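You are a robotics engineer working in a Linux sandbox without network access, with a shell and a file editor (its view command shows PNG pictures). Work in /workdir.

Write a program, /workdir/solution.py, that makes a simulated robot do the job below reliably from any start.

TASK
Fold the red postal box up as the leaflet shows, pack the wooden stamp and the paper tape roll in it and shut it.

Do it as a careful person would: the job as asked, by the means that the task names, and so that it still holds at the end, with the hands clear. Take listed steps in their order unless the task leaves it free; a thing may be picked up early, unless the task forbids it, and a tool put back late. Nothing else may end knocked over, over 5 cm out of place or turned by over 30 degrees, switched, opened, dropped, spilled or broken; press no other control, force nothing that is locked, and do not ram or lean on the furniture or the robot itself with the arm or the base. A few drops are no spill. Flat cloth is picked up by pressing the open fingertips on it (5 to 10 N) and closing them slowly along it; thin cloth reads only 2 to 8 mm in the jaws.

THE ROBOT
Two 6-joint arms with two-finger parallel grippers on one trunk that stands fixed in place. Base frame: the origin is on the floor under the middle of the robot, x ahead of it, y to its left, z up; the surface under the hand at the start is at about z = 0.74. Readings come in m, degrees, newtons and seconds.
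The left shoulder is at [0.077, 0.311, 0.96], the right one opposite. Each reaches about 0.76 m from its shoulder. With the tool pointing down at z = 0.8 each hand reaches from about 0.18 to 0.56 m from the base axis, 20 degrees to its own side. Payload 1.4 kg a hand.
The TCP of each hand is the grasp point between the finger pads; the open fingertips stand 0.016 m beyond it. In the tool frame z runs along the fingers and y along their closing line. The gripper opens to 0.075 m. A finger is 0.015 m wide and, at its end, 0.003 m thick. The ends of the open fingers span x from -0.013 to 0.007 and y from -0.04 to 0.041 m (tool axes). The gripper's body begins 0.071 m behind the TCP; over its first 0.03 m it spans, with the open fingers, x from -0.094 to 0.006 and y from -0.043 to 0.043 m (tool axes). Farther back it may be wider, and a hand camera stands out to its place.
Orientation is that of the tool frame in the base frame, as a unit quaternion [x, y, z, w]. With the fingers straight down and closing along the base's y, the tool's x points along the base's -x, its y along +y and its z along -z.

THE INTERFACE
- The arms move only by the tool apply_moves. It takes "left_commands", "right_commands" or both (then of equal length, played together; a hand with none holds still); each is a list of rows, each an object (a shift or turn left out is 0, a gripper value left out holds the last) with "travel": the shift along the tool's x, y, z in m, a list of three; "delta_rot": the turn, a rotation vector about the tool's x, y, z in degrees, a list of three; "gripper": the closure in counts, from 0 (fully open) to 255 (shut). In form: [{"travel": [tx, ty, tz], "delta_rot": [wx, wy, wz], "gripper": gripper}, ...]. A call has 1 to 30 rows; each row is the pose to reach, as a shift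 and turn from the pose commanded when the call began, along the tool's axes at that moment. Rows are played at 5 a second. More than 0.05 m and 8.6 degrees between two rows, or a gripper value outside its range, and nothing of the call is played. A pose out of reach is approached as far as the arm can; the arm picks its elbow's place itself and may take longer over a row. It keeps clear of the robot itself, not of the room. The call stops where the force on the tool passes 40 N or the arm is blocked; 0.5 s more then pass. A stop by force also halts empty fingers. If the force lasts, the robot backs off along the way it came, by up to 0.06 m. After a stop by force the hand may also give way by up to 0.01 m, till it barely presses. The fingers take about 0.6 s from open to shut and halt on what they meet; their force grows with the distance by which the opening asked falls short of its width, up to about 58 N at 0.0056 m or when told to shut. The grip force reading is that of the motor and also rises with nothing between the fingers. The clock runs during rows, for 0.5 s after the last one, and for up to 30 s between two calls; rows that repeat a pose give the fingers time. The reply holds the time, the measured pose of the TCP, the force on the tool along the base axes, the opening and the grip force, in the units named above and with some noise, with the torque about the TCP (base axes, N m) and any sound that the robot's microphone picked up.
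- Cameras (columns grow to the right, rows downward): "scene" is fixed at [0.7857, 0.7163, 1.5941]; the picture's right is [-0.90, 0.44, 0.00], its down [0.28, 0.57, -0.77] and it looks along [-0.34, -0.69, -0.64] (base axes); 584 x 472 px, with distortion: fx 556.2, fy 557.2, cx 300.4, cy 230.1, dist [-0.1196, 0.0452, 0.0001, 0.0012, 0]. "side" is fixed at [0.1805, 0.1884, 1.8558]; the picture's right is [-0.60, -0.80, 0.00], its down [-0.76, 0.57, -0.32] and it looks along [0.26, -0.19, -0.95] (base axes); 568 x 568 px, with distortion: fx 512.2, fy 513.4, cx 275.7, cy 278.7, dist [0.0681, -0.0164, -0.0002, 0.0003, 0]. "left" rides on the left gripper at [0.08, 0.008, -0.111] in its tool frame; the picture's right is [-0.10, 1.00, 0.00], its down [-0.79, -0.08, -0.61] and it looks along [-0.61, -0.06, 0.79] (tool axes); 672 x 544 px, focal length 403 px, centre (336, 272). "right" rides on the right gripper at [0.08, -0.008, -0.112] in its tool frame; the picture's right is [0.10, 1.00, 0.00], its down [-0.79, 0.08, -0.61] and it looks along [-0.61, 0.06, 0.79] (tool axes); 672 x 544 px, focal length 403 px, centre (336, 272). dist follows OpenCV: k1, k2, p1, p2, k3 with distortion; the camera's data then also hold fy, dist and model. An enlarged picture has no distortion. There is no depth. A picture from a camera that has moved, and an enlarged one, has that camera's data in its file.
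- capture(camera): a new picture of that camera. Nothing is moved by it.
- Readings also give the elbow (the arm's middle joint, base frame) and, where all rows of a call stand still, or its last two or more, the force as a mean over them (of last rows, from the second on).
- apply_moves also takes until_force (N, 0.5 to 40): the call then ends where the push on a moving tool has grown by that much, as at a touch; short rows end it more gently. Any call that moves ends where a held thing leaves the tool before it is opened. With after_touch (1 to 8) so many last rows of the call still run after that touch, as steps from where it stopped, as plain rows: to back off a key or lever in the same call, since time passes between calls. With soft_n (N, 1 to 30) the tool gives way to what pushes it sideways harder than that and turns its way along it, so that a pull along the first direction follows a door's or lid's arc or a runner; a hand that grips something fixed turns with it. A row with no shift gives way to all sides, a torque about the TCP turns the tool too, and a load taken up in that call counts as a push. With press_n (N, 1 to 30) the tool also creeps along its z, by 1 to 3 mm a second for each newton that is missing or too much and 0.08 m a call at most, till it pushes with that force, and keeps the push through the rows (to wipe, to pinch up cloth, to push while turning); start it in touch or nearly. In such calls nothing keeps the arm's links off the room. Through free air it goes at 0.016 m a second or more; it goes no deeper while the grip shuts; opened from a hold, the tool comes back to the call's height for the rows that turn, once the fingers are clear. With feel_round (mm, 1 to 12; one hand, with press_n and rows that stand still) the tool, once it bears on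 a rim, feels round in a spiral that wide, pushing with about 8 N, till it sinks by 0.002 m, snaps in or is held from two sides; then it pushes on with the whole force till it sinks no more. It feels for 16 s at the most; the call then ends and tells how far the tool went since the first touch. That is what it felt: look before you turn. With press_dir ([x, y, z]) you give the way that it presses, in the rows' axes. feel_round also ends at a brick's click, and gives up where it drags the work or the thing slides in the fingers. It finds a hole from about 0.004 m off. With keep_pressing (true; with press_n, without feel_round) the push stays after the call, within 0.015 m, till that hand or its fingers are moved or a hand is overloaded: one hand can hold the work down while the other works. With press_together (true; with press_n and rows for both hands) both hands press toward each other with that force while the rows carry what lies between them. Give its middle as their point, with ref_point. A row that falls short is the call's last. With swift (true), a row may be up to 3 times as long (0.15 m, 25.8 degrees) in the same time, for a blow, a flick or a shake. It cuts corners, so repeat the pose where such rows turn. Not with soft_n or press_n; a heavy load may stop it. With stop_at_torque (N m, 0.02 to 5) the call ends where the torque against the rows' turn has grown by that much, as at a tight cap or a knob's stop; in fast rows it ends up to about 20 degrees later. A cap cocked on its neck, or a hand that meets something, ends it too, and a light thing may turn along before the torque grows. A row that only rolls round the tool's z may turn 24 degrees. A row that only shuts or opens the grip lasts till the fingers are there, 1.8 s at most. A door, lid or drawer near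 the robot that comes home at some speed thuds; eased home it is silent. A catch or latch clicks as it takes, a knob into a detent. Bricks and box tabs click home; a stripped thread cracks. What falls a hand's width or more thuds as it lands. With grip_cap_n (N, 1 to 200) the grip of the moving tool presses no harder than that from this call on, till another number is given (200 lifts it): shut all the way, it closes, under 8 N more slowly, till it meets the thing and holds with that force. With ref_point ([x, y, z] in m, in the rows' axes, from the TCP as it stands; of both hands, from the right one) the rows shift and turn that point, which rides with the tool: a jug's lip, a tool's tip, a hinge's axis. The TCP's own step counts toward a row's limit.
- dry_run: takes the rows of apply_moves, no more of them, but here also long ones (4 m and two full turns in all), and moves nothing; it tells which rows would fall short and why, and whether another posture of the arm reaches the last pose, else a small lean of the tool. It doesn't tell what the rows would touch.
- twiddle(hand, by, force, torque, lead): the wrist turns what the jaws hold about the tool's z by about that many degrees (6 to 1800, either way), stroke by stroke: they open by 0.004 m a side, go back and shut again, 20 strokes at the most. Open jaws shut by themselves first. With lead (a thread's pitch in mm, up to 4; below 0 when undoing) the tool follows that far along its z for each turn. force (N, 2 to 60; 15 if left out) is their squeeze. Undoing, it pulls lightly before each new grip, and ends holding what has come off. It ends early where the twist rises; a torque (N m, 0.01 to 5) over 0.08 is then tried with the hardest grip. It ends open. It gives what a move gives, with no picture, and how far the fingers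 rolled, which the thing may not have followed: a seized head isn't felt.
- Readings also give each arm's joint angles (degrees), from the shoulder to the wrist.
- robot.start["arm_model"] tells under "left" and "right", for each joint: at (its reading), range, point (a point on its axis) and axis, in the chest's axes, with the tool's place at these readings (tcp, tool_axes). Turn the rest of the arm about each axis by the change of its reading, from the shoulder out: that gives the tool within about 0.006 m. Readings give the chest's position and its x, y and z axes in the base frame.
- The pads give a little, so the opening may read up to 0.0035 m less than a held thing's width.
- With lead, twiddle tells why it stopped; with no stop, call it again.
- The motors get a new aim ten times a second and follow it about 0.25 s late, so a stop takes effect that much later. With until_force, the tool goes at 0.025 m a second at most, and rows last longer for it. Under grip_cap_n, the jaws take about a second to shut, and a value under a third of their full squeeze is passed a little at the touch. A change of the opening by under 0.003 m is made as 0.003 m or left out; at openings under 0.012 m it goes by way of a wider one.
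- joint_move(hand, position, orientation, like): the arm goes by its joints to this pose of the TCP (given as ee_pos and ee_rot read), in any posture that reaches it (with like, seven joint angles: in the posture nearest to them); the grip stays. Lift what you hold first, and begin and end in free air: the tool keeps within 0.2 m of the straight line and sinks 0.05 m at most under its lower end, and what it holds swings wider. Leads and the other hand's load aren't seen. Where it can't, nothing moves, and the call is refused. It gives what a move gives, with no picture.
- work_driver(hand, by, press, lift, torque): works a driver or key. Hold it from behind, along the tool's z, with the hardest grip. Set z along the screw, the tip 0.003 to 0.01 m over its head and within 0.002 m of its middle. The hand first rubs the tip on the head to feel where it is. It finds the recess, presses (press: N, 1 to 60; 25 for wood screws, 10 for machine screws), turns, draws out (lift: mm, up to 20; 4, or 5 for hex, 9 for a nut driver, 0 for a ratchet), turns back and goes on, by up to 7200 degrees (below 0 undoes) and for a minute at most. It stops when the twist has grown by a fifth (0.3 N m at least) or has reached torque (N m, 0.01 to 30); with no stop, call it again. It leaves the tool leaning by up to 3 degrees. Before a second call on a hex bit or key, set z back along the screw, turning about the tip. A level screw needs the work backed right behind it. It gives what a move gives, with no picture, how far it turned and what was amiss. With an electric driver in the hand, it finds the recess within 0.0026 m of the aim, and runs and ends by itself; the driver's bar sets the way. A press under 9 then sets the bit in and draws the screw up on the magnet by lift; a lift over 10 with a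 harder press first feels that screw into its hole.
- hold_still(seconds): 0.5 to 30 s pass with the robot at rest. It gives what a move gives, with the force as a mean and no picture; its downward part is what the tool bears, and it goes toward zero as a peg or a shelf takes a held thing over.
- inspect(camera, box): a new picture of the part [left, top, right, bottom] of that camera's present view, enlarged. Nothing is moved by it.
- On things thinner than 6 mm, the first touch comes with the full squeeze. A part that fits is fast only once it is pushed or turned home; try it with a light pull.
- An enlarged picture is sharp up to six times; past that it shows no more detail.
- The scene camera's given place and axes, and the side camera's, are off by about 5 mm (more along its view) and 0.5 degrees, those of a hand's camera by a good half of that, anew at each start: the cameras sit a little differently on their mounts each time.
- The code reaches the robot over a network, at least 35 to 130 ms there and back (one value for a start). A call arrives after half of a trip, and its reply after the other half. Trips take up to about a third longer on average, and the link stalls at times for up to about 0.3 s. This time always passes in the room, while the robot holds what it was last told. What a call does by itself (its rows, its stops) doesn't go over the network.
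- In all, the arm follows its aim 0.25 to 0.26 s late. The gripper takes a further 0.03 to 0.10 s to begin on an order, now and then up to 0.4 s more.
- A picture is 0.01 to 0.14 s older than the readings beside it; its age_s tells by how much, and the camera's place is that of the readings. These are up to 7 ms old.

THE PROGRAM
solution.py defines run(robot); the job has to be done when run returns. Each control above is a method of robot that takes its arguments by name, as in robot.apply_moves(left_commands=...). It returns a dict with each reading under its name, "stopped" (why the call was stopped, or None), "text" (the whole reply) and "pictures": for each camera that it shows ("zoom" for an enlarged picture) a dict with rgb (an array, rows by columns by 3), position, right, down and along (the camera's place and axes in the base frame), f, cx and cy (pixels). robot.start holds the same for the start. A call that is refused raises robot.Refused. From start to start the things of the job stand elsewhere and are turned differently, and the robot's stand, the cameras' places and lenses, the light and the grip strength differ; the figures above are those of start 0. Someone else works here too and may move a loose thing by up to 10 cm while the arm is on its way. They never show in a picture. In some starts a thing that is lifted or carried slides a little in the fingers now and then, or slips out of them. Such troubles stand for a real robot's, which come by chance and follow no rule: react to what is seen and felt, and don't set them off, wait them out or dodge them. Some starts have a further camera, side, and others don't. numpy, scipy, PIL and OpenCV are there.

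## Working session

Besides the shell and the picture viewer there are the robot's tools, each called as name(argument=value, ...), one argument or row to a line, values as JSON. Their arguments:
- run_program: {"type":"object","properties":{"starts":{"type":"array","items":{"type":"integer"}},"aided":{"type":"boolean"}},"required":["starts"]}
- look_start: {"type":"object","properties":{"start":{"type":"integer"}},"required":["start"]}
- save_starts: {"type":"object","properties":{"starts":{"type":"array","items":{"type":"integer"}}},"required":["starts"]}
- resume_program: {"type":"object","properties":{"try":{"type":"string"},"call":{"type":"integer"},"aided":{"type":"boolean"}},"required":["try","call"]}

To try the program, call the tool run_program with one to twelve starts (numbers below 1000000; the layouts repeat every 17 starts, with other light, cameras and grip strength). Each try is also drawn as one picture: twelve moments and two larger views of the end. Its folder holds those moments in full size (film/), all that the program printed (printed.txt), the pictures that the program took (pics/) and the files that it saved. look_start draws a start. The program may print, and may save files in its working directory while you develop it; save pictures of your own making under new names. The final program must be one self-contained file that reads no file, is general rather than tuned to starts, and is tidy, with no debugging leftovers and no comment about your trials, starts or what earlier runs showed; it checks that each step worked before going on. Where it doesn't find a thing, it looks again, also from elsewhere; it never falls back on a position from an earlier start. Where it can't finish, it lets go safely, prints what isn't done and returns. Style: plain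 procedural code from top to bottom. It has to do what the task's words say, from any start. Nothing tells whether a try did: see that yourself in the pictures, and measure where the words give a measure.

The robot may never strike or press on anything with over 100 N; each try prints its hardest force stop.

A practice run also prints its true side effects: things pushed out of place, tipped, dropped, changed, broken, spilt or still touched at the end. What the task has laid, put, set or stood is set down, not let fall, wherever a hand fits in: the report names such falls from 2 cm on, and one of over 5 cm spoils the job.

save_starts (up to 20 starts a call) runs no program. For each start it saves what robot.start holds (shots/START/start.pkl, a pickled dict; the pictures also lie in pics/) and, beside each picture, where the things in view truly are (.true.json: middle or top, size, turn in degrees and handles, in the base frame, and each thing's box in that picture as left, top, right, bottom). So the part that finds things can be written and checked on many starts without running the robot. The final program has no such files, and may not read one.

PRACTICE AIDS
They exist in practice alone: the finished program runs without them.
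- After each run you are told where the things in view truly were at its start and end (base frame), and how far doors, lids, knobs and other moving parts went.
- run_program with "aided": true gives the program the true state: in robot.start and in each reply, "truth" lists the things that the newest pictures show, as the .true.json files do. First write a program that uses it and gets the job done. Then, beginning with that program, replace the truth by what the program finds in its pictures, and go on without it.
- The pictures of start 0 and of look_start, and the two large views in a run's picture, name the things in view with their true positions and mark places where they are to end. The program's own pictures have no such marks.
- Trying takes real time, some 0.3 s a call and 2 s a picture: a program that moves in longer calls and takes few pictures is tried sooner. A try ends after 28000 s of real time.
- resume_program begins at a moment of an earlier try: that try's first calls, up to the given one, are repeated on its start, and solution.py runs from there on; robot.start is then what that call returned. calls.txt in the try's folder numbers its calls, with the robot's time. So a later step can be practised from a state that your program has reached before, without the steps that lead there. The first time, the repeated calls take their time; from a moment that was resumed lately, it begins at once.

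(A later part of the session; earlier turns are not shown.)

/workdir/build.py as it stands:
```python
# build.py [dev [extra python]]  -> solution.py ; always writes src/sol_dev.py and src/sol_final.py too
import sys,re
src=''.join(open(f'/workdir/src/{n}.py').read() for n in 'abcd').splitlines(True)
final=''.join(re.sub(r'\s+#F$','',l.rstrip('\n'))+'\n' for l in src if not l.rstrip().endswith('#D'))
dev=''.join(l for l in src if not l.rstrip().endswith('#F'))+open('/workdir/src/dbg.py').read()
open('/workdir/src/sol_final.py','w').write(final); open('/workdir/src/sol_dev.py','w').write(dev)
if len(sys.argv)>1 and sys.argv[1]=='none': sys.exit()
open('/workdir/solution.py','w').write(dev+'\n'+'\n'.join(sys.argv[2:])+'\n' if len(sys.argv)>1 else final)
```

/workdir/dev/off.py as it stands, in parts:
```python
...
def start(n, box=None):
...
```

```bash
cd /workdir && cat src/b.py
```

```text
# ---------------------------------------------------------------- Pictures

def camera_pose(pic):
    axes = np.column_stack([pic["right"], pic["down"], pic["along"]])
    return pose(pic["position"], Rotation.from_matrix(axes).as_matrix())


def project(pic, pts):
    """Pixels of points given in the camera's frame."""
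    z = np.maximum(pts[..., 2], 1e-3)
    x, y = pts[..., 0] / z, pts[..., 1] / z
    if "dist" in pic:
        k1, k2, p1, p2, k3 = pic["dist"]
        r2 = np.minimum(x * x + y * y, 1.0)
        g = 1 + r2 * (k1 + r2 * (k2 + r2 * k3))
        x, y = x * g + 2 * p1 * x * y + p2 * (r2 + 2 * x * x), y * g + p1 * (r2 + 2 * y * y) + 2 * p2 * x * y
    return np.stack([pic["f"] * x + pic["cx"] - 0.5, pic.get("fy", pic["f"]) * y + pic["cy"] - 0.5], -1)


def look_up(img, px, border=cv2.BORDER_CONSTANT):
    """A picture's values at these pixels; by default 0 outside it."""
    flat = px.reshape(-1, px.shape[-2], 2).astype(np.float32)
    return cv2.remap(img, flat[..., 0], flat[..., 1], cv2.INTER_LINEAR, borderMode=border).reshape(px.shape[:-1] + img.shape[2:])


def level_view(img, pic, seen_from, xs, ys, z):
    """A picture's values on a level grid."""
    X, Y = np.meshgrid(xs, ys, indexing="ij")
    pts = apply(inv(seen_from), np.stack([X, Y, 0 * X + z], -1))
    return look_up(img, np.where(pts[..., 2:] > 0.02, project(pic, pts), -9))


def redness(rgb):
    """How red each pixel is, and a mask of the robot's dark grey."""
    f = cv2.GaussianBlur(rgb.astype(np.float32), (0, 0), 0.6)
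    r, g, b = f[..., 0], f[..., 1], f[..., 2]
    red = np.clip(((r - g) - (g - b)) / (r + 25), -0.2, 0.7)
    grey = ((r - g < 0.25 * r + 3) & (f.max(2) < 110) & (r - b < 25)).astype(np.uint8)
    return red, cv2.dilate(cv2.morphologyEx(grey, cv2.MORPH_OPEN, np.ones((9, 9))), np.ones((5, 5)))


def red_map(rgb, blur):
    """1 on red card, 0 on the robot, -1 on anything else."""
    red, grey = redness(rgb)
    return cv2.GaussianBlur(np.where(grey > 0, 0, np.clip((red - 0.25) * 8, -1, 1)).astype(np.float32), (0, 0), blur)


# ---------------------------------------------------------------- Seeing the flat blank

def blank_in(shots):
    """Where the flat blank lies in these (picture, camera pose) pairs, and a score that is 1 at best."""
    xs, ys = np.arange(-0.1, 1.1, 0.005), np.arange(-0.7, 0.7, 0.005)
    plan = sum(level_view(red_map(pic["rgb"], 1), pic, seen_from, xs, ys, TABLE) for pic, seen_from in shots).clip(-1, 1)
    found = []
    for yaw in range(-90, 91, 2):
        kernel = np.zeros((151, 151), np.float32)
        cells = np.round(apply(place(0, 0, yaw), PROBES)[:, :2] / 0.005 + 75).astype(int)
        np.add.at(kernel, tuple(cells.T), PROBE_SIGN / len(PROBES))
        _, score, _, (j, i) = cv2.minMaxLoc(cv2.filter2D(plan, -1, kernel, borderType=cv2.BORDER_CONSTANT))
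        found.append((score, xs[i], ys[j], yaw))
    score, x, y, yaw = max(found)
    return place(x, y, yaw), score


def aim_at_flat(pic, T):
    """The blank's rough pose in the camera's frame, when the camera may be turned by some degrees from what T tells."""
    seen = red_map(pic["rgb"], 4)
    grid = np.mgrid[-3:4, -3:4, -2:3].reshape(3, -1).T
    for step in (0.05, 0.017):
        turns = Rotation.from_rotvec(grid * step).as_matrix()
        score = look_up(seen, project(pic, apply(T, PROBES) @ turns.transpose(0, 2, 1))) @ PROBE_SIGN
        T = pose(R=turns[np.argmax(score - np.abs(grid).sum(1))]) @ T
    return T


def outline_near(pic, red, grey, T, reach):
    """Points of the blank's outline whose edge shows within so many pixels: their places, that edge's pixels, its normals."""
    rim = RIM[~JOINED]
    pts, out = np.c_[rim[:, 1:3], np.full(len(rim), 2 * HALF)], np.c_[rim[:, 3:5], np.zeros(len(rim))]
    px = project(pic, apply(T, pts))
    along, beyond = (project(pic, apply(T, pts + 1e-4 * d)) - px for d in (np.cross([0, 0, 1], out), out))
    normal = np.c_[along[:, 1], -along[:, 0]]
    normal *= (np.sign((normal * beyond).sum(1)) / (np.linalg.norm(normal, axis=1) + 1e-12))[:, None]
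    s = np.arange(-reach - 3, reach + 3.01, 0.5)
    lines = px[:, None] + s[:, None] * normal[:, None]
    profile = look_up(red, lines, cv2.BORDER_REPLICATE)
    hidden = (look_up(grey.astype(np.float32), lines) > 0) | ((lines < 1) | (lines > np.array(red.shape[::-1]) - 2)).any(2)
    drop = np.zeros_like(profile)
    drop[:, 3:-3] = profile[:, :-6] - profile[:, 6:]
    drop[cv2.dilate(hidden.astype(np.uint8), np.ones((1, 9))) > 0] = 0
    k = np.argmax(drop * np.exp(-0.5 * (s / reach) ** 2), 1).clip(1, len(s) - 2)
    a, b, c = (drop[np.arange(len(k)), k + j] for j in (-1, 0, 1))
    offset = s[k] + 0.25 * np.clip((a - c) / np.minimum(a - 2 * b + c, -1e-6), -1, 1)
    ok = (b > 0.18) & (apply(T, pts)[:, 2] > 0.03) & ~hidden[:, len(s) // 2]
    return pts[ok], (px + offset[:, None] * normal)[ok], normal[ok]


def fit_flat(pic, guess, reaches_px=(24, 16, 10, 6, 4, 4), sigma=(0.02, 0.1)):
    """The blank's pose in the camera's frame, fitted to its outline, and the misfit in pixels."""
    red, grey = redness(pic["rgb"])
    T, middle, prior = guess, np.array([0, 0, 0.15]), np.diag(np.repeat(1 / np.array(sigma) ** 2, 3))
    for reach in reaches_px:
        pts, edge, normal = outline_near(pic, red, grey, T, reach)
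        if len(pts) < 8:
            break
        for _ in range(4):
            seen = apply(T, pts)
            px = project(pic, seen)
            gap = ((edge - px) * normal).sum(1)
            moves = list(np.eye(3)) + [np.cross(axis, seen - middle) for axis in np.eye(3)]
            J = np.stack([((project(pic, seen + 1e-5 * d) - px) * normal).sum(1) / 1e-5 for d in moves], 1)
            w = 1 / (1 + (gap / (reach / 5)) ** 2) / (reach / 3) ** 2
            D = T @ inv(guess)
            so_far = np.r_[apply(D, middle) - middle, rotvec(D[:3, :3])]
            T = twist(np.linalg.solve(J.T @ (J * w[:, None]) + prior, J.T @ (w * gap) - prior @ so_far), middle) @ T
    return T, np.median(np.abs(gap)) if len(pts) > 150 else np.inf


# ---------------------------------------------------------------- Seeing the folded box

def first_hit(poses, eye, rays):
    """For rays from the eye (box frame): at how many ray lengths they first meet the card, and on which panel."""
    e = np.einsum("kji,kj->ki", poses[:, :3, :3], eye - poses[:, :3, 3])[:, None]
    d = rays @ poses[:, :3, :3]
    t = (HALF + HALF * np.sign(e[..., 2] - HALF) - e[..., 2]) / np.where(np.abs(d[..., 2]) < 1e-9, 1e-9, d[..., 2])
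    cell = np.clip((e[..., :2] + t[..., None] * d[..., :2]) * 2000 + [400.5, 300.5], 0, [999, 599]).astype(int)
    t[(OWNER[cell[..., 0], cell[..., 1]] != np.arange(len(NAMES))[:, None]) | (t < 0)] = np.inf
    return t.min(0), t.argmin(0)


def folded_edges(angles):
    """The panels' poses; and the edge points (box frame) with their panels' normals and their outward directions."""
    poses = np.array(list(panel_poses(angles).values()))
    P = poses[EDGE_PANEL]
    pts, out = (np.einsum("nij,nj->ni", P[:, :3, :2], flat) for flat in (EDGE[:, 1:3], EDGE[:, 3:5]))
    return poses, pts + P[:, :3, 3] + HALF * P[:, :3, 2], P[:, :3, 2], out


def edges_in_view(angles, eye):
    """Edge points that an eye sees: panel, place, way along, and whether red ends there or only its shade changes."""
    poses, middle, normal, out = folded_edges(angles)
    face = normal * np.sign(((eye - middle) * normal).sum(1))[:, None]
    pts = middle + HALF * face
    t, behind = first_hit(poses, eye, pts + 0.002 * out - eye)
    rim_shows = EDGE_CUT & (((eye - pts) * out).sum(1) > 0.3 * np.linalg.norm(eye - pts, axis=1))
    red_ends = np.isinf(t) | rim_shows
    keep = (t > 0.988) & (red_ends | (np.abs((normal * poses[behind, :3, 2]).sum(1)) < 0.85))
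    return EDGE_PANEL[keep], pts[keep], np.cross(face, out)[keep], red_ends[keep]


def make_view(pic, seen_from):
    """A picture with its camera's pose, and its slopes of redness and of shade at three degrees of blur."""
    red, grey = redness(pic["rgb"])
    level = np.median(red[red > 0.25]) if (red > 0.25).any() else 0.5
    maps = np.dstack([np.clip(red / level, 0, 1), np.log(pic["rgb"][..., 0] + np.float32(12)) * 2]).astype(np.float32)
    free = cv2.copyMakeBorder(1 - grey[2:-2, 2:-2], 2, 2, 2, 2, cv2.BORDER_CONSTANT)
    free = cv2.erode(free, np.ones((3, 3))).astype(np.float32)
    slopes = {}
    for blur in (1, 2, 4):
        soft = cv2.GaussianBlur(maps * free[..., None], (0, 0), blur) / (cv2.GaussianBlur(free, (0, 0), blur)[..., None] + 1e-4)
        slope = np.dstack([cv2.Sobel(soft, cv2.CV_32F, dx, 1 - dx) for dx in (1, 0)])
        slopes[blur] = slope * free[..., None] * np.float32(np.hypot(blur, 1) * 0.31)
    cover = cv2.resize(np.clip(maps[..., 0] * 3 - 1.3, -1, 1) * free, None, fx=0.5, fy=0.5, interpolation=cv2.INTER_AREA)
    return dict(pic=pic, to_cam=inv(seen_from), eye=seen_from[:3, 3], slopes=slopes, free=free, cover=cover)


def pixels(view, box, pts):
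    return project(view["pic"], apply(view["to_cam"] @ box, pts))


def edge_pixels(view, box, angles):
    """The visible edge points with their pixels and normals; those that fall on one line of the picture share their weight."""
    panel, pts, along, red_ends = edges_in_view(angles, apply(inv(box), view["eye"]))
    px = pixels(view, box, pts)
    step = pixels(view, box, pts + 0.006 * along) - px
    length = np.linalg.norm(step, axis=1)
    out = np.c_[-step[:, 1], step[:, 0]] / (length[:, None] + 1e-9)
    i, j = cKDTree(px).query_pairs(9, output_type="ndarray").T
    d, turned = px[i] - px[j], (out[i] * out[j]).sum(1)
    across = (d * out[i]).sum(1)
    apart = np.sqrt(np.abs((d * d).sum(1) - across ** 2)) / np.clip(np.maximum(length[i], length[j]), 6, 9)
    alike = (turned > 0.8) | ((turned < -0.8) & ~(red_ends[i] | red_ends[j]))
    same = alike * np.exp(-(across / 3) ** 2) * np.clip(1 - apart, 0, 1)
    crowd = 1 + np.bincount(np.r_[i, j], np.r_[same, same], len(px))
    return dict(panel=panel, pts=pts, px=px, out=out, red_ends=red_ends, weight=np.where(red_ends, 1, 0.5) / crowd)


def edge_strength(view, edges, px, blur):
    """How much the picture at these pixels looks like the edges expected there."""
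    g = look_up(view["slopes"][blur], px)
    nx, ny = edges["out"].T
    return np.where(edges["red_ends"], -(g[..., 0] * nx + g[..., 2] * ny), np.abs(g[..., 1] * nx + g[..., 3] * ny))


def edge_score(view, edges, px, blur):
    return (np.clip(edge_strength(view, edges, px, blur), -0.2, 0.7) - 0.15 * look_up(view["free"], px)) @ edges["weight"]


def match(views, box, angles, blur=2):
    """How well a box fits the pictures, by its edges and by the red within its outline."""
    score = 0
    for view in views:
        edges, mask = edge_pixels(view, box, angles), np.zeros(view["cover"].shape, np.uint8)
        for name, T in panel_poses(angles).items():
            corners = pixels(view, box @ T, np.insert(PANELS[name][3], 2, HALF, 1))
            cv2.fillPoly(mask, [(corners * 4 - 2).astype(np.int32)], 1, cv2.LINE_8, 3)
        score += edge_score(view, edges, edges["px"], blur) + view["cover"][mask > 0].sum() / 50
    return score


def agreement(views, box, angles):
    """The share of the expected red edges that the pictures show."""
    found = total = 0
    for view in views:
        edges = edge_pixels(view, box, angles)
        w = edges["weight"] * edges["red_ends"] * look_up(view["free"], edges["px"])
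        found, total = found + w @ (edge_strength(view, edges, edges["px"], 2) > 0.2), total + w.sum()
    return found / (total + 1)


def nudged(box, x, y, yaw):
    return box @ pose([x, y, 0], rot([0, 0, yaw]))


def search_place(views, box, angles, step, n, blur):
    """The best of a grid of shifts and turns of the box."""
    grid = np.mgrid[-n:n + 1, -n:n + 1, -n:n + 1].reshape(3, -1).T * [step, step, step * 7]
    c, s = np.cos(grid[:, 2:]), np.sin(grid[:, 2:])
    score = 0
    for view in views:
        edges = {key: values[::3] for key, values in edge_pixels(view, box, angles).items()}
        x, y, z = edges["pts"].T
        moved = np.stack([c * x - s * y + grid[:, :1], s * x + c * y + grid[:, 1:2], 0 * c + z], -1)
        score = score + edge_score(view, edges, pixels(view, box, moved), blur)
    return nudged(box, *grid[np.argmax(score)])


def search_widely(views, box, angles):
    starts = [nudged(box, x, y, 6 * yaw) for x, y, yaw in itertools.product((-0.07, 0, 0.07), repeat=3)]
    return max((search_place(views, T, angles, 0.006, 6, 4) for T in starts), key=lambda T: match(views, T, angles, 4))


def search_creases(views, box, angles, names):
    """Try each of these creases over its whole range in turn."""
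    guess = angles
    for name in [name for name in names if name != "top"] * min(2, len(names)):
        tries = [dict(angles, **{name: a}) for a in np.arange(-30 if "ear" in name else 0, 118, 3.0)]
        angles = max(tries, key=lambda a: match(views, box, a) - 0.1 * min(abs(a[name] - guess[name]), 25))
    return angles


def refine(views, box, angles, loose):
    """Fit the box's place and its creases to the nearest edges; loose tells by how many degrees each crease may be off."""
    start = np.radians(list(angles.values()))
    prior = 1 / np.r_[0.05, 0.05, 0.5, np.radians([loose[name] for name in angles])] ** 2
    for reach in (7, 5, 3, 3):
        poses = panel_poses(angles)
        hinge = np.array([apply(poses[name], PANELS[name][1]) for name in angles])
        axis = np.array([poses[name][:3, :3] @ PANELS[name][2] for name in angles])
        rows, gaps, weights = [], [], []
        for view in views:
            edges = edge_pixels(view, box, angles)
            pts, px, out = edges["pts"], edges["px"], edges["out"]
            s = np.arange(-reach, reach + 0.1, 0.5)[:, None]
            strength = edge_strength(view, edges, px + s[..., None] * out, 1)
            k = np.argmax(strength * np.exp(-0.5 * (s / reach) ** 2), 0).clip(1, len(s) - 2)
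            a, b, c = (strength[k + j, np.arange(len(k))] for j in (-1, 0, 1))
            gaps.append(s[k, 0] + 0.25 * np.clip((a - c) / np.minimum(a - 2 * b + c, -1e-6), -2, 2))
            weights.append(edges["weight"] ** 2 * np.clip(b * 4 - 0.4, 0, 1))
            by_place = np.stack([0 * pts + [1, 0, 0], 0 * pts + [0, 1, 0], np.cross([0, 0, 1], pts)], 1)
            by_crease = np.cross(axis, pts[:, None] - hinge) * RIDES[edges["panel"], 1:, None]
            moved = pixels(view, box, pts[:, None] + 1e-5 * np.concatenate([by_place, by_crease], 1))
            rows.append(((moved - px[:, None]) * out[:, None]).sum(2) / 1e-5)
        J, gap, weight = np.vstack(rows), np.concatenate(gaps), np.concatenate(weights)
        so_far, x = np.r_[0, 0, 0, np.radians(list(angles.values())) - start], np.zeros(J.shape[1])
        for _ in range(4):
            w = weight / (1 + ((gap - J @ x) / (reach / 4)) ** 2) / reach
            x = np.linalg.solve(J.T @ (J * w[:, None]) + np.diag(prior), J.T @ (w * gap) - prior * so_far)
        box = nudged(box, *x[:3])
        angles = {name: a + np.degrees(d) for (name, a), d in zip(angles.items(), x[3:])}
    return box, angles


def held_fast(angles):
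    """The creases, with those set exactly that a locked front wall fixes."""
    return dict(angles, **LOCKED) if angles["front"] > 80 else angles


def track(views, box, before, hoped):
    """The box's place and creases after a step that was to bring some creases to the hoped angles, and how well they fit."""
    guesses = [(1, ())] + [(1, hoped)] * bool(hoped) + [(0.55, hoped), (0, hoped)] * ("inner" in hoped or "lid" in hoped)
    results = []
    for share, names in guesses:
        angles = dict(before, **{name: before[name] + share * (a - before[name]) for name, a in hoped.items()})
        at = search_place(views, search_place(views, box, angles, 0.006, 6, 4), angles, 0.002, 3, 2)
        angles = held_fast(search_creases(views, at, angles, names))
        loose = {name: 0.1 if LOCKED.get(name) == a else 3 if name in hoped else 1 if abs(a) > 8 else 0.1
                 for name, a in angles.items()}
        at, angles = refine(views, at, angles, loose)
        results.append((match(views, at, angles, 1) + 4 * (not names), at, held_fast(angles)))
    _, box, angles = max(results, key=lambda result: result[0])
    return box, angles, agreement(views, box, angles)


# ---------------------------------------------------------------- Seeing the stamp and the tape

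def marks(name, yaw):
    """Weights (1 mm cells) that favour the green of this thing's top and are against green beside it."""
    pts = np.mgrid[-28:29, -28:29].reshape(2, -1).T
    along, across = (pts @ turn([0, 0, 1], yaw)[:2, :2]).T
    if name == "stamp":
        green = np.abs(along) <= np.interp(across, [-18.6, -18.5, -11.6, -11.5, -4.6, -4.5, 2.4, 2.5, 14.5],
                                           [-1, 1.6, 1.6, 11.5, 5, 8.5, 3, 5.5, -0.1])
        bare = ~green & (np.abs(along) < 26) & (np.abs(across) < 21)
    else:
        r = np.hypot(along, across)
        green, bare = (r > 17.5) & (r < 22), (r < 16) | ((r > 23) & (r < 25))
    return (green / green.sum() - (3 if name == "stamp" else 1.5) * bare / bare.sum()).reshape(57, 57).astype(np.float32)


def note_things(h, least):
    """Take a picture with this hand, and note the place and turn of the stamp and the tape if it shows them clearly."""
    pic, seen_from = picture(h), camera(h)
    f = cv2.GaussianBlur(pic["rgb"].astype(np.float32), (0, 0), 0.7)
    green = np.clip(((f[..., 1] - f[..., 0]) / (f[..., 1] + 15) - 0.02) * 9, 0, 1) * (f[..., 1] > f[..., 2])
    xs, ys, steps = np.arange(0.14, 0.68, 0.004), np.arange(-0.62, 0.62, 0.004), np.arange(-55, 56) / 1000
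    lumps = cv2.blur(level_view(green, pic, seen_from, xs, ys, TABLE + 0.018), (9, 9))

    def fit(patch, name, yaw):
        _, score, _, (b, a) = cv2.minMaxLoc(cv2.matchTemplate(patch, marks(name, yaw), cv2.TM_CCORR))
        return score, name, steps[a + 28], steps[b + 28], yaw

    best = {}
    for _ in range(5):
        _, amount, _, (j, i) = cv2.minMaxLoc(lumps)
        if amount < 0.08:
            break
        cv2.circle(lumps, (j, i), 9, 0, -1)
        patch = level_view(green, pic, seen_from, xs[i] + steps, ys[j] + steps, TABLE + 0.018)
        rough = max(fit(patch, "stamp", yaw) for yaw in range(0, 360, 15))[-1]
        score, name, x, y, yaw = max([fit(patch, "stamp", rough + d) for d in range(-10, 11, 2)] + [fit(patch, "tape", 0)])
        log("thing", name, round(score, 2), xs[i] + x, ys[j] + y, yaw)  #D
        if score > best.get(name, least):
            best[name] = score
            STATE["things"][name] = np.array([xs[i] + x, ys[j] + y, TABLE]), yaw


# ---------------------------------------------------------------- Calibrating the arms on the flat blank

def fingertips(rgb):
    """Pixels of the two open fingertips in a hand camera's picture, or None where they don't stand out."""
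    shade = cv2.GaussianBlur(rgb[..., 0].astype(np.float32), (0, 0), 0.5)
    tips = []
    for left, right in ((190, 290), (400, 490)):
        part = shade[170:290, left:right]
        dark, light = np.percentile(part[-25:], 8), np.median(part[:20])
        n, labels, stats, _ = cv2.connectedComponentsWithStats((part < dark + 0.35 * (light - dark)).astype(np.uint8))
        if n < 2 or light - dark < 45:
            return None
        k = 1 + np.argmax(stats[1:, 4])
        top = stats[k, 1]
        middle = int(round(np.nonzero(labels[:top + 6] == k)[1].mean()))
        if not (5 <= top < 100 and 10 <= middle < right - left - 11):
            return None
        patch = part[top - 4:top + 8, middle - 10:middle + 11]
        ground, finger = np.median(patch[:2]), np.percentile(patch, 5)
        cover = np.clip((ground - patch) / (ground - finger + 1e-6), 0, 1)
        cover[cover < 0.15] = 0
        y = np.interp(15, np.cumsum(cover.sum(1)), np.arange(12) + 0.5)
        w = cover * np.clip(y + 2 - np.arange(12), 0, 1)[:, None]
        tips.append([left + middle - 10 + w.sum(0) @ np.arange(21) / (w.sum() + 1e-9), 170 + top - 4 + y])
    return np.array(tips)


def mount_from_tips(pic, given, tips):
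    """The camera's pose on its hand, corrected so that the fingertips fall on their pixels."""
    ends = np.array([[0.0047, -0.0398, 0.0155], [0.0047, 0.0398, 0.0155]])

    def corrected(x):
        return twist(x * np.repeat([0.004, 0.005], 3), given[:3, 3]) @ given

    def errors(x):
        return np.r_[(project(pic, apply(inv(corrected(x)), ends)) - tips).ravel() / 0.3, x]

    return corrected(least_squares(errors, np.zeros(6)).x)


def survey_poses(h):
    """Poses from which the hand's camera sees the blank, as unlike each other as the work will ask for."""
    s, poses = SIGN[h], []
    for x, y, tilt, aside, roll, distance in (
            (0.03, 0.0, 10, 0, 0, 0.15), (-0.04, 0.03, 10, 0, 70, 0.11), (-0.03, 0.05, 40, 0, 60, 0.12),
            (0.06, 0.02, 40, 0, 0, 0.12), (0.10, 0.03, 25, 20, -60, 0.12), (0.0, 0.03, 40, -25, -60, 0.12),
            (-0.08, 0.03, 5, 15, -60, 0.11), (0.0, 0.07, 15, -25, 0, 0.10)):
        p = apply(STATE["box"], [x, s * y, 0])
        out = outward(h, p)
        for more in (0, 10, 20, 30):
            R = turn(out, s * aside) @ frame(lean(tilt + more, out), -out) @ turn([0, 0, 1], s * roll)
            T = pose(p - R @ (unit([-0.25, 0, 1]) * distance + [0.04, 0, 0]), R)
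            T[2, 3] = max(T[2, 3], TABLE + 0.085)
            if reaches(h, T, 5.7, 0.4) and clears_bench(h, T):
                poses.append(T)
                break
    return poses


def calibrate(sights, places):
    """Both arms' calibrations and the blank's last place, fitted to the blank as the hands saw it; and the misfit."""
    torques = [gravity(h, q) for h, q, _, _ in sights]

    def unpack(x):
        return ({h: x[21 * i:21 * i + 21] * CAL_SIGMA for i, h in enumerate(HANDS)},
                [nudged(T, *d * [0.02, 0.02, 0.05]) for T, d in zip(places, x[42:].reshape(-1, 3))])

    def errors(x):
        cal, lain = unpack(x)
        rows = []
        for (h, q, seen, k), torque in zip(sights, torques):
            by_joints, by_sight = true_pose(h, q, cal[h], torque), lain[k] @ inv(seen) @ inv(mount(h, cal[h]))
            rows += [(tip_of(by_joints) - tip_of(by_sight)) / 0.0007, rotvec(by_joints[:3, :3] @ by_sight[:3, :3].T) / 0.004]
        return np.concatenate(rows)

    start = np.zeros(42 + 3 * len(places))
    x = least_squares(lambda x: np.r_[errors(x), x], start, loss="soft_l1", f_scale=2, max_nfev=25).x
    cal, lain = unpack(x)
    return cal, lain[-1], np.percentile(np.abs(errors(x)), 90)


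def survey(count):
    """Photograph the blank from up to so many poses of each arm and calibrate on that; tells whether it worked."""
    sights, places = list(STATE["sights"]), STATE["places"] + [STATE["box"]]
    for h in HANDS:
        poses, tips, before = survey_poses(h)[:count], [], len(sights)
        for T in poses:
            swing({h: T}, hold=2, lead=0, grips={h: 0})
            pic = picture(h)
            seen, misfit = fit_flat(pic, aim_at_flat(pic, inv(camera(h)) @ STATE["box"]))
            if misfit < 0.45:
                sights.append((h, joints(h), seen, len(places) - 1))
            else: log("bad fit", h, misfit)  #D
            tips.append(fingertips(pic["rgb"]))
        swing({h: park_poses()[h]})
        tips = [pair for pair in tips if pair is not None]
        if tips and not STATE["sights"]:
            STATE["mount"][h] = mount_from_tips(pic, STATE["mount"][h], np.median(tips, 0))
        if len(sights) - before <= max(2, len(poses) / 2):
            return False
    cal, box, misfit = calibrate(sights, places)
    log("cal", misfit, len(sights), box[:2, 3], yaw_of(box))  #D
    if misfit < 3:
        STATE.update(cal=cal, box=box, sights=sights, places=places)
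    return misfit < 3
```

```bash
cd /workdir && python3 build.py dev; cat lg.sh
```

```text
#!/bin/bash
# lg.sh run pattern [width]
for d in /workdir/runs/$1_*; do echo "== ${d##*/}"; grep -E "$2" $d/log.txt | sed 's/  */ /g; s/\[ /[/g; s/ \]/]/g' | cut -c1-${3:-200}; done
```

run_program(
  starts=[56],
  aided=true,
)

```text
start 56: the program ran to its end; ended at 742 s after 377 calls; force stops 0; side effects: none; picture: runs/059_start56/film.png
truly, at the start (base frame, m): red postal box middle [0.375, -0.004, 0.741], turned -80.0 degrees; wooden stamp middle [0.376, 0.194, 0.749], turned -7.0 degrees; red postal box inside top [0.376, -0.004, 0.743], turned -80.0 degrees; paper tape roll middle [0.404, -0.221, 0.749], turned 83.0 degrees; red postal box right front ear middle [0.299, -0.124, 0.741], turned to -0.0 degrees (shut 90.0, open 0.0); red postal box right side middle [0.393, -0.108, 0.741], turned to -0.0 degrees (shut 90.0, open 0.0); red postal box front wall middle [0.283, -0.02, 0.741], turned to -0.0 degrees (shut 90.0, open 0.0); red postal box wall top middle [0.256, -0.025, 0.741], turned to -0.0 degrees (shut 90.0, open 0.0); red postal box inner wall middle [0.229, -0.029, 0.741], turned to 0.0 degrees (shut 90.0, open 0.0); red postal box right back ear middle [0.484, -0.092, 0.741], turned to 0.0 degrees (shut 90.0, open 0.0); red postal box left side middle [0.357, 0.1, 0.741], turned to -0.0 degrees (shut 90.0, open 0.0); red postal box left front ear middle [0.263, 0.084, 0.741], turned to -0.0 degrees (shut 90.0, open 0.0); red postal box back wall middle [0.467, 0.012, 0.741], turned to -0.0 degrees (shut 90.0, open 0.0); red postal box left back ear middle [0.448, 0.115, 0.741], turned to 0.0 degrees (shut 90.0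, open 0.0); red postal box right lid wing middle [0.572, -0.067, 0.741], turned to 0.0 degrees (shut 90.0, open 0.0); red postal box lid middle [0.553, 0.027, 0.741], turned to 0.0 degrees (shut 90.0, open 0.0)
truly, at the end (base frame, m): red postal box middle [0.342, 0.004, 0.741], turned -91.0 degrees; wooden stamp middle [0.348, 0.036, 0.752], turned -46.0 degrees; red postal box inside top [0.343, 0.004, 0.743], turned -91.0 degrees; paper tape roll middle [0.348, -0.033, 0.752], turned 112.0 degrees; red postal box left side middle [0.343, 0.085, 0.766], turned to 89.7 degrees (shut 90.0, open 0.0); red postal box left lid wing middle [0.348, 0.081, 0.768], turned to 87.8 degrees (shut 90.0, open 0.0); red postal box right side middle [0.34, -0.078, 0.766], turned to 89.7 degrees (shut 90.0, open 0.0); red postal box right lid wing middle [0.345, -0.074, 0.768], turned to 89.2 degrees (shut 90.0, open 0.0); red postal box left front ear middle [0.277, 0.057, 0.766], turned to 89.6 degrees (shut 90.0, open 0.0); red postal box left back ear middle [0.409, 0.057, 0.766], turned to 89.5 degrees (shut 90.0, open 0.0); red postal box right front ear middle [0.275, -0.048, 0.766], turned to 89.6 degrees (shut 90.0, open 0.0); red postal box right back ear middle [0.407, -0.052, 0.766], turned to 89.5 degrees (shut 90.0, open 0.0); red postal box wall top middle [0.276, 0.005, 0.79], turned to 88.7 degrees (shut 90.0, open 0.0); red postal box lid middle [0.348, 0.004, 0.786], turned to 94.9 degrees (shut 90.0, open 0.0); red postal box inner wall middle [0.279, 0.005, 0.766], turned to 90.4 degrees (shut 90.0, open 0.0); red postal box front wall middle [0.272, 0.005, 0.766], turned to 89.4 degrees (shut 90.0, open 0.0)
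truly, parts that move: red postal box right front ear turns from 90 (shut) to 0 (open) degrees: -0 at the start, -24.7 to 152.3 on the way, 89.6 at the end; red postal box right side turns from 90 (shut) to 0 (open) degrees: -0 at the start, -0.1 to 145 on the way, 89.7 at the end; red postal box front wall turns from 90 (shut) to 0 (open) degrees: -0 at the start, -0.1 to 90.7 on the way, 89.4 at the end; red postal box wall top turns from 90 (shut) to 0 (open) degrees: -0 at the start, -0 to 98.4 on the way, 88.7 at the end; red postal box inner wall turns from 90 (shut) to 0 (open) degrees: 0 at the start, 0 to 110.2 on the way, 90.4 at the end; red postal box right back ear turns from 90 (shut) to 0 (open) degrees: 0 at the start, -24.6 to 154.7 on the way, 89.5 at the end; red postal box left side turns from 90 (shut) to 0 (open) degrees: -0 at the start, -0.1 to 144.1 on the way, 89.7 at the end; red postal box left front ear turns from 90 (shut) to 0 (open) degrees: -0 at the start, -21.5 to 151.8 on the way, 89.6 at the end
The box is folded, packed and shut.
```

```bash
cd /workdir && ls runs/058_start56 runs/058_start56/pics | tail -40; ls runs/058_start56/film; ./lg.sh 059 "." 220 | sed -n '/make_lid/,/STEP pack/p'
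```

```text
228_left.json
228_left.png
229_right.json
229_right.png
242_left.json
242_left.png
243_right.json
243_right.png
256_left.json
256_left.png
257_right.json
257_right.png
269_left.json
269_left.png
270_right.json
270_right.png
291_left.json
291_left.png
292_right.json
292_right.png
315_left.json
315_left.png
316_right.json
316_right.png
327_left.json
327_left.png
328_right.json
328_right.png
351_left.json
351_left.png
352_right.json
352_right.png
373_left.json
373_left.png
374_right.json
374_right.png
396_left.json
396_left.png
397_right.json
397_right.png
00_0s.png
01_24s.png
02_60s.png
03_79s.png
04_104s.png
05_146s.png
06_195s.png
07_288s.png
08_357s.png
09_444s.png
10_622s.png
11_689s.png
[234] STEP make_lid
[234] DO fold_lid_panel right flap
[238] box=0.356,-0.007,-1,t18 backwall=27 walltop=89 l tip [195.2 21.6 22.1] lag [-1. -0.4 0.] F [-3.3 -0.4 0.7] op 0.0 r tip [279.6 -51.7 6.2] lag [0.7 -0. -0.] F [-4.4 -1. 1.5] op 0.0
[240] box=0.359,-0.010,0,t27 lidflap=22 Llidwing=4 l tip [191.6 21.9 -4.7] lag [-6.4 -0.1 -6.7] F [-0.3 0. 18.8] op 0.0 r tip [279.9 -48.6 2.5] lag [0.9 3.1 -3.8] F [-4.4 -4.1 -1.3] op 0.0
[245] 50/7.6:46 61/7.9:57 81/7.2:79 102/6.0:100 119/5.3:110 r tip [245.1 -53.8 17.4] lag [-0.1 -1.7 -7.5] F [10.1 -0.9 -3.6] op 0.0 box=0.356,-0.006,-1,t26 lidflap=110 Llidwing=2 [-0.0016 0.0006]
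[247] lidflap=113 r tip [243.3 -55.2 15.5] lag [2. -3.2 -9.2] F [8.7 0.6 -1.1] op 0.0
[254] LOOK fit 0.92 box 0.329,-0.002,0.0 flap=65 back=26 t=510 ERR -0.5,-1.3,0.5 
[254] DO fold_lid_panel right right wing
[258] box=0.350,-0.006,-1,t9 lidflap=63 l tip [177.9 22.2 31.5] lag [-2.8 0.2 -0.3] F [-3.9 1.4 0.3] op 0.0 r tip [194.9 -102.4 6.9] lag [-0.7 -0.5 1.] F [-3.1 -0.3 1.2] op 0.0
[260] box=0.352,-0.005,-1,t25 Rlidwing=42 backwall=25 l tip [174.1 20.4 -6.3] lag [-10.9 -1.6 -8.3] F [-0.9 1.4 19.5] op 0.0 r tip [199.2 -93.5 9.1] lag [3.6 8.4 3.2] F [0.8 -2.4 -3.] op 0.0
[268] 55/4.5:50 82/3.8:69 93/5.6:75 100/6.4:82 126/5.4:115 134/5.4:120 147/4.8:135 158/4.4:148 r tip [187.8 -48.2 16.2] lag [-5. -3.3 -2.7] F [-1.6 -4.4 2.] op 0.0 Rlidwing=148 [-0.0005 -0.0005]
[270] Rlidwing=151 r tip [187.4 -48. 14.5] lag [-5.5 -3.6 -3.9] F [-1.5 -2.2 3.5] op 0.0
[277] LOOK fit 0.93 box 0.328,0.000,-0.1 right wing=90 back=25 t=551 ERR -0.3,0.5,0.3 
[277] DO fold_lid_panel left left wing
[281] box=0.348,-0.005,-1,t9 Rlidwing=89 r tip [178.3 -22.5 32.5] lag [-2.4 -0.5 0.6] F [-3.4 -0.6 -0.3] op 0.0 l tip [192.9 101.9 4.7] lag [-2.6 -0. -1.3] F [-2.8 1. 0.4] op 0.0
[283] box=0.352,-0.005,-2,t25 Llidwing=38 r tip [173.7 -20. -3.7] lag [-11.3 2. -5.7] F [1.4 1. 18.4] op 0.0 l tip [197.5 94.4 9.] lag [2. -7.5 3.1] F [-3.4 2.7 -1.5] op 0.0
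[291] 60/3.8:52 85/3.4:70 95/4.0:75 99/5.1:77 113/5.3:90 132/4.5:115 139/4.7:121 149/4.4:134 l tip [190.5 50.6 20.4] lag [-2.5 1.4 -2.] F [-5.5 5.8 2.] op 0.0 box=0.351,-0.006,-2,t25 Llidwing=134 [0. -0.0002]
[293] l tip [190.6 51.5 19.1] lag [-2.4 3.6 -2.5] F [-2.4 3. 3.3] op 0.0
[300] LOOK fit 0.92 box 0.328,-0.002,-0.7 left wing=82 back=24 t=593 ERR 0.9,-0.4,0.7 
[300] DO fold_lid_panel left left wing
[304] box=0.348,-0.006,-1,t9 Llidwing=80 r tip [180. -22.4 32.3] lag [-0.7 -0.4 0.5] F [-3.9 -0.6 0.1] op 0.0 l tip [194.4 89.2 20.3] lag [0.2 -1.6 0.9] F [-3. 0.8 0.5] op 0.0
[306] box=0.353,-0.006,-1,t25 Llidwing=101 r tip [175.2 -20.2 -3.9] lag [-9.8 1.8 -5.9] F [-1.7 -0. 17.5] op 0.0 l tip [198.2 71.1 27.9] lag [4. -19.7 8.5] F [1.3 1.4 -0.3] op 0.0
[310] 118/2.9:114 136/2.0:128 148/1.6:137 162/1.0:150 l tip [190.6 51.3 12.4] lag [-2.3 6.7 -6.2] F [-4.8 2.5 4.2] op 0.0 Llidwing=150 [0.0001 0.0002]
[312] Llidwing=148 l tip [191.5 50.8 15.5] lag [-1.4 6.4 -2.9] F [-4. 3.3 2.] op 0.0
[319] LOOK fit 0.92 box 0.328,-0.003,-0.4 left wing=88 back=24 t=631 ERR 0.1,-1.6,0.0 
[319] STEP pack
```

```bash
cd /workdir && python3 -c "
import cv2,numpy as np
d='runs/058_start56/pics/'
ims=[cv2.imread(d+f) for f in ['327_left.png','351_left.png','373_left.png','396_left.png','328_right.png','352_right.png','374_right.png','397_right.png']]
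ims=[cv2.resize(i,None,fx=.6,fy=.6) for i in ims]
cv2.imwrite('/tmp/a.png',np.vstack([np.hstack(ims[:4]),np.hstack(ims[4:])]))
"
cat > solution.py <<'E'
def run(robot):
    for t in robot.start.get("truth", []):
        if "wing" in t["name"] or t["name"]=="red postal box" or "back" in t["name"] or "lid" in t["name"]: print(t["name"], t.get("now"), t["centre"], t.get("yaw"), t.get("tilt"))
    for h in ("left","right"): print(h, robot.start.get(h+"_ee_pos"), robot.start.get(h+"_contact_force"))
    for c in ("scene","side","left","right"):
        try: r=robot.capture(camera=c)
        except Exception as e: continue
        for t in r.get("truth", []):
            if "wing" in t["name"] or t["name"]=="red postal box" or "back w" in t["name"]: print(c, t["name"], t.get("now"), t["centre"], t.get("yaw"), t.get("tilt"))
E
```

```text
(no output)
```

View /tmp/a.png

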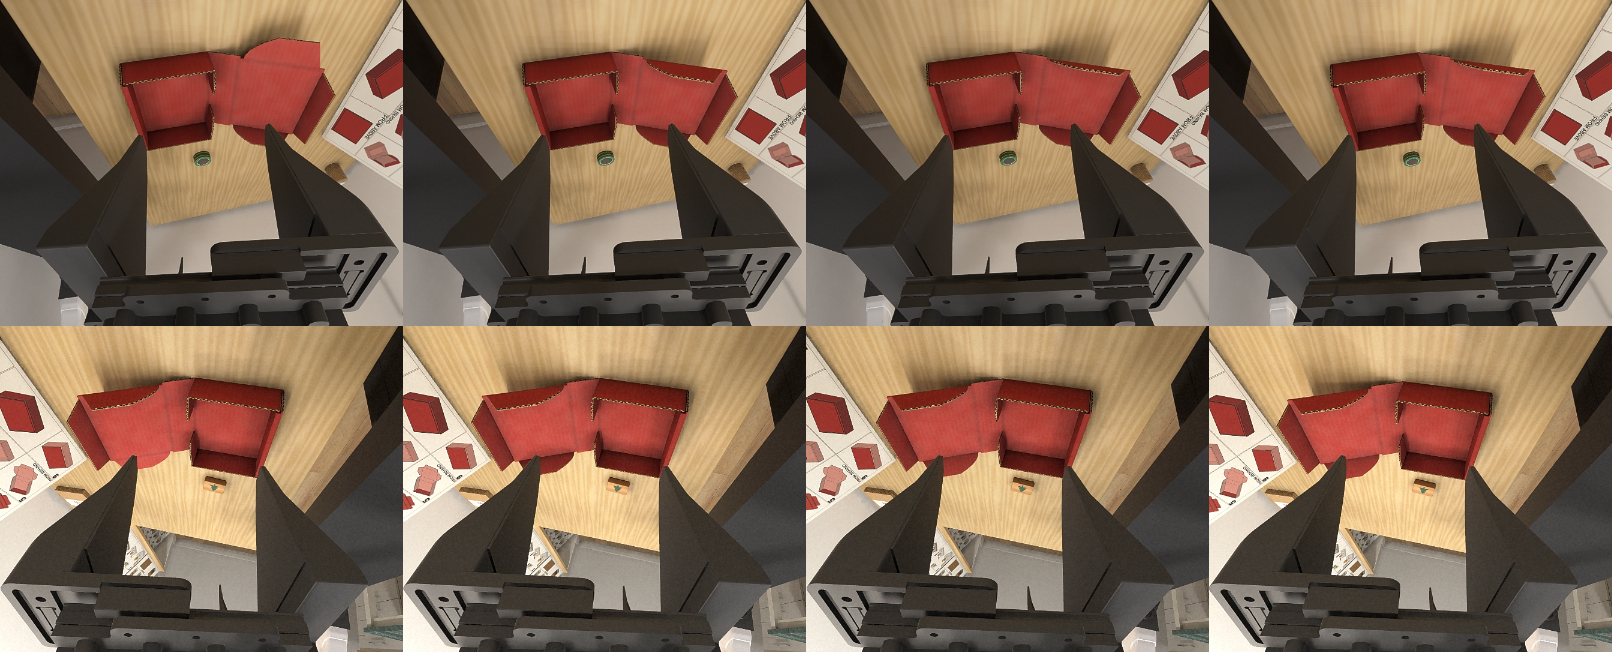

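resume_program(
  try="058_start56",
  call=300,
  aided=true,
)

```text
start 56: the program ran to its end; ended at 590 s after 4 calls; force stops 0; side effects: kit box lid is still touched; kit box left dust is still touched; picture: runs/060_start56/film.png
truly, at the start (base frame, m): red postal box middle [0.375, -0.004, 0.741], turned -80.0 degrees; wooden stamp middle [0.376, 0.194, 0.749], turned -7.0 degrees; red postal box inside top [0.376, -0.004, 0.743], turned -80.0 degrees; paper tape roll middle [0.404, -0.221, 0.749], turned 83.0 degrees; red postal box right front ear middle [0.299, -0.124, 0.741], turned to -0.0 degrees (shut 90.0, open 0.0); red postal box right side middle [0.393, -0.108, 0.741], turned to -0.0 degrees (shut 90.0, open 0.0); red postal box front wall middle [0.283, -0.02, 0.741], turned to -0.0 degrees (shut 90.0, open 0.0); red postal box wall top middle [0.256, -0.025, 0.741], turned to -0.0 degrees (shut 90.0, open 0.0); red postal box inner wall middle [0.229, -0.029, 0.741], turned to 0.0 degrees (shut 90.0, open 0.0); red postal box right back ear middle [0.484, -0.092, 0.741], turned to 0.0 degrees (shut 90.0, open 0.0); red postal box left side middle [0.357, 0.1, 0.741], turned to -0.0 degrees (shut 90.0, open 0.0); red postal box left front ear middle [0.263, 0.084, 0.741], turned to -0.0 degrees (shut 90.0, open 0.0); red postal box back wall middle [0.467, 0.012, 0.741], turned to -0.0 degrees (shut 90.0, open 0.0); red postal box left back ear middle [0.448, 0.115, 0.741], turned to 0.0 degrees (shut 90.0, open 0.0); red postal box right lid wing middle [0.572, -0.067, 0.741], turned to 0.0 degrees (shut 90.0, open 0.0); red postal box lid middle [0.553, 0.027, 0.741], turned to 0.0 degrees (shut 90.0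, open 0.0)
truly, at the end (base frame, m): red postal box middle [0.356, -0.007, 0.771], turned -91.0 degrees; wooden stamp middle [0.376, 0.194, 0.749], turned -7.0 degrees; red postal box inside top [0.358, -0.007, 0.772], turned -91.0 degrees; paper tape roll middle [0.404, -0.221, 0.749], turned 83.0 degrees; red postal box left lid wing middle [0.535, 0.054, 0.754], turned to 135.7 degrees (shut 90.0, open 0.0); red postal box lid middle [0.531, -0.011, 0.741], turned to 0.0 degrees (shut 90.0, open 0.0); red postal box right lid wing middle [0.532, -0.089, 0.759], turned to 84.9 degrees (shut 90.0, open 0.0); red postal box lid flap middle [0.605, -0.012, 0.758], turned to 58.7 degrees (shut 90.0, open 0.0); red postal box back wall middle [0.443, -0.009, 0.741], turned to 25.3 degrees (shut 90.0, open 0.0); red postal box right back ear middle [0.427, -0.064, 0.764], turned to 84.4 degrees (shut 90.0, open 0.0); red postal box left back ear middle [0.429, 0.046, 0.764], turned to 86.1 degrees (shut 90.0, open 0.0); red postal box left side middle [0.368, 0.074, 0.793], turned to 89.1 degrees (shut 90.0, open 0.0); red postal box right side middle [0.365, -0.089, 0.793], turned to 89.1 degrees (shut 90.0, open 0.0); red postal box wall top middle [0.317, -0.007, 0.843], turned to 89.0 degrees (shut 90.0, open 0.0); red postal box front wall middle [0.304, -0.006, 0.823], turned to 89.4 degrees (shut 90.0, open 0.0); red postal box leaflet middle [0.83, -0.021, 0.873], turned -87.0 degrees
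truly, parts that move: red postal box right front ear turns from 90 (shut) to 0 (open) degrees: -0 at the start, -23.6 to 152.1 on the way, 89.6 at the end; red postal box right side turns from 90 (shut) to 0 (open) degrees: -0 at the start, -0.1 to 144.6 on the way, 89.1 at the end; red postal box front wall turns from 90 (shut) to 0 (open) degrees: -0 at the start, -0 to 90.7 on the way, 89.4 at the end; red postal box wall top turns from 90 (shut) to 0 (open) degrees: -0 at the start, -0 to 98.3 on the way, 89 at the end; red postal box inner wall turns from 90 (shut) to 0 (open) degrees: 0 at the start, 0 to 107.4 on the way, 90.1 at the end; red postal box right back ear turns from 90 (shut) to 0 (open) degrees: 0 at the start, -23.6 to 151.3 on the way, 84.4 at the end; red postal box left side turns from 90 (shut) to 0 (open) degrees: -0 at the start, -0.1 to 143.8 on the way, 89.1 at the end; red postal box left front ear turns from 90 (shut) to 0 (open) degrees: -0 at the start, -21.3 to 152.6 on the way, 89.6 at the end
red postal box None [0.356, -0.007, 0.771] -91.0 25
red postal box left lid wing 135.7 [0.535, 0.054, 0.754] None None
red postal box lid 0.0 [0.531, -0.011, 0.741] None None
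red postal box right lid wing 84.9 [0.532, -0.089, 0.759] None None
red postal box lid flap 58.7 [0.605, -0.012, 0.758] None None
red postal box back wall 25.3 [0.443, -0.009, 0.741] None None
red postal box right back ear 84.4 [0.427, -0.064, 0.764] None None
red postal box left back ear 86.1 [0.429, 0.046, 0.764] None None
left [0.538, 0.0416, 0.7837] [0.4, 1.1, 3.5]
right [0.5234, -0.0251, 0.7595] [1.4, 0.2, 19.6]
scene red postal box None [0.356, -0.007, 0.771] -91.0 25
scene red postal box left lid wing 135.7 [0.535, 0.054, 0.754] None None
scene red postal box right lid wing 84.9 [0.532, -0.089, 0.759] None None
scene red postal box back wall 25.3 [0.443, -0.009, 0.741] None None
side red postal box None [0.356, -0.007, 0.771] -91.0 25
side red postal box left lid wing 135.7 [0.535, 0.054, 0.754] None None
side red postal box right lid wing 84.9 [0.532, -0.089, 0.759] None None
side red postal box back wall 25.3 [0.443, -0.009, 0.741] None None
left red postal box None [0.356, -0.007, 0.771] -91.0 25
left red postal box left lid wing 135.7 [0.535, 0.054, 0.754] None None
left red postal box right lid wing 84.9 [0.532, -0.089, 0.759] None None
left red postal box back wall 25.3 [0.443, -0.009, 0.741] None None
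right red postal box None [0.356, -0.007, 0.771] -91.0 25
right red postal box left lid wing 135.7 [0.535, 0.054, 0.754] None None
right red postal box right lid wing 84.9 [0.532, -0.089, 0.759] None None
right red postal box back wall 25.3 [0.443, -0.009, 0.741] None None
```

```bash
cd /workdir && ls runs/058_start56; cat > solution.py <<'E'
def run(robot):
    for t in robot.start.get("truth", []):
        if "left lid wing" in t["name"] or t["name"]=="red postal box": print(t["name"], t.get("now"), t["centre"], t.get("yaw"), t.get("tilt"))
    for h in ("left","right"): print(h, robot.start.get(h+"_ee_pos"), robot.start.get(h+"_contact_force"))
E
```

```text
calls.txt
film
film.png
pics
printed.txt
solution.py
```

resume_program(
  try="058_start56",
  call=313,
  aided=true,
)

```text
start 56: the program ran to its end; ended at 615 s after 0 calls; force stops 0; side effects: kit box lid is still touched; kit box left dust is still touched; picture: runs/061_start56/film.png
truly, at the start (base frame, m): red postal box middle [0.375, -0.004, 0.741], turned -80.0 degrees; wooden stamp middle [0.376, 0.194, 0.749], turned -7.0 degrees; red postal box inside top [0.376, -0.004, 0.743], turned -80.0 degrees; paper tape roll middle [0.404, -0.221, 0.749], turned 83.0 degrees; red postal box right front ear middle [0.299, -0.124, 0.741], turned to -0.0 degrees (shut 90.0, open 0.0); red postal box right side middle [0.393, -0.108, 0.741], turned to -0.0 degrees (shut 90.0, open 0.0); red postal box front wall middle [0.283, -0.02, 0.741], turned to -0.0 degrees (shut 90.0, open 0.0); red postal box wall top middle [0.256, -0.025, 0.741], turned to -0.0 degrees (shut 90.0, open 0.0); red postal box inner wall middle [0.229, -0.029, 0.741], turned to 0.0 degrees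 (shut 90.0, open 0.0); red postal box right back ear middle [0.484, -0.092, 0.741], turned to 0.0 degrees (shut 90.0, open 0.0); red postal box left side middle [0.357, 0.1, 0.741], turned to -0.0 degrees (shut 90.0, open 0.0); red postal box left front ear middle [0.263, 0.084, 0.741], turned to -0.0 degrees (shut 90.0, open 0.0); red postal box back wall middle [0.467, 0.012, 0.741], turned to -0.0 degrees (shut 90.0, open 0.0); red postal box left back ear middle [0.448, 0.115, 0.741], turned to 0.0 degrees (shut 90.0, open 0.0); red postal box right lid wing middle [0.572, -0.067, 0.741], turned to 0.0 degrees (shut 90.0, open 0.0); red postal box lid middle [0.553, 0.027, 0.741], turned to 0.0 degrees (shut 90.0, open 0.0)
truly, at the end (base frame, m): red postal box middle [0.357, -0.007, 0.771], turned -91.0 degrees; wooden stamp middle [0.376, 0.194, 0.749], turned -7.0 degrees; red postal box inside top [0.359, -0.007, 0.772], turned -91.0 degrees; paper tape roll middle [0.404, -0.221, 0.749], turned 83.0 degrees; red postal box left lid wing middle [0.536, 0.063, 0.759], turned to 102.3 degrees (shut 90.0, open 0.0); red postal box lid middle [0.531, -0.01, 0.741], turned to 0.1 degrees (shut 90.0, open 0.0); red postal box right lid wing middle [0.533, -0.089, 0.759], turned to 84.9 degrees (shut 90.0, open 0.0); red postal box back wall middle [0.444, -0.008, 0.741], turned to 25.1 degrees (shut 90.0, open 0.0); red postal box lid flap middle [0.605, -0.011, 0.758], turned to 58.7 degrees (shut 90.0, open 0.0); red postal box right back ear middle [0.428, -0.063, 0.764], turned to 84.4 degrees (shut 90.0, open 0.0); red postal box left back ear middle [0.429, 0.047, 0.764], turned to 86.1 degrees (shut 90.0, open 0.0); red postal box right side middle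 [0.366, -0.089, 0.793], turned to 89.1 degrees (shut 90.0, open 0.0); red postal box left side middle [0.369, 0.075, 0.793], turned to 89.1 degrees (shut 90.0, open 0.0); red postal box wall top middle [0.318, -0.006, 0.843], turned to 89.0 degrees (shut 90.0, open 0.0); red postal box front wall middle [0.304, -0.006, 0.822], turned to 89.4 degrees (shut 90.0, open 0.0); red postal box leaflet middle [0.83, -0.021, 0.873], turned -87.0 degrees
truly, parts that move: red postal box right front ear turns from 90 (shut) to 0 (open) degrees: -0 at the start, -0 to -0 on the way, -0 at the end; red postal box right side turns from 90 (shut) to 0 (open) degrees: -0 at the start, -0 to 89.1 on the way, 89.1 at the end; red postal box front wall turns from 90 (shut) to 0 (open) degrees: -0 at the start, -0 to 89.4 on the way, 89.4 at the end; red postal box wall top turns from 90 (shut) to 0 (open) degrees: -0 at the start, -0 to 89 on the way, 89 at the end; red postal box inner wall turns from 90 (shut) to 0 (open) degrees: 0 at the start, 0 to 0 on the way, 0 at the end; red postal box right back ear turns from 90 (shut) to 0 (open) degrees: 0 at the start, 0 to 84.4 on the way, 84.4 at the end; red postal box left side turns from 90 (shut) to 0 (open) degrees: -0 at the start, -0 to 89.1 on the way, 89.1 at the end; red postal box left front ear turns from 90 (shut) to 0 (open) degrees: -0 at the start, -0 to -0 on the way, -0 at the end
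red postal box None [0.357, -0.007, 0.771] -91.0 25
red postal box left lid wing 102.1 [0.536, 0.063, 0.759] None None
left [0.5443, 0.0606, 0.7958] [-5.5, 2.5, 1.0]
right [0.5188, -0.0308, 0.7592] [-1.3, -1.2, 19.0]
```

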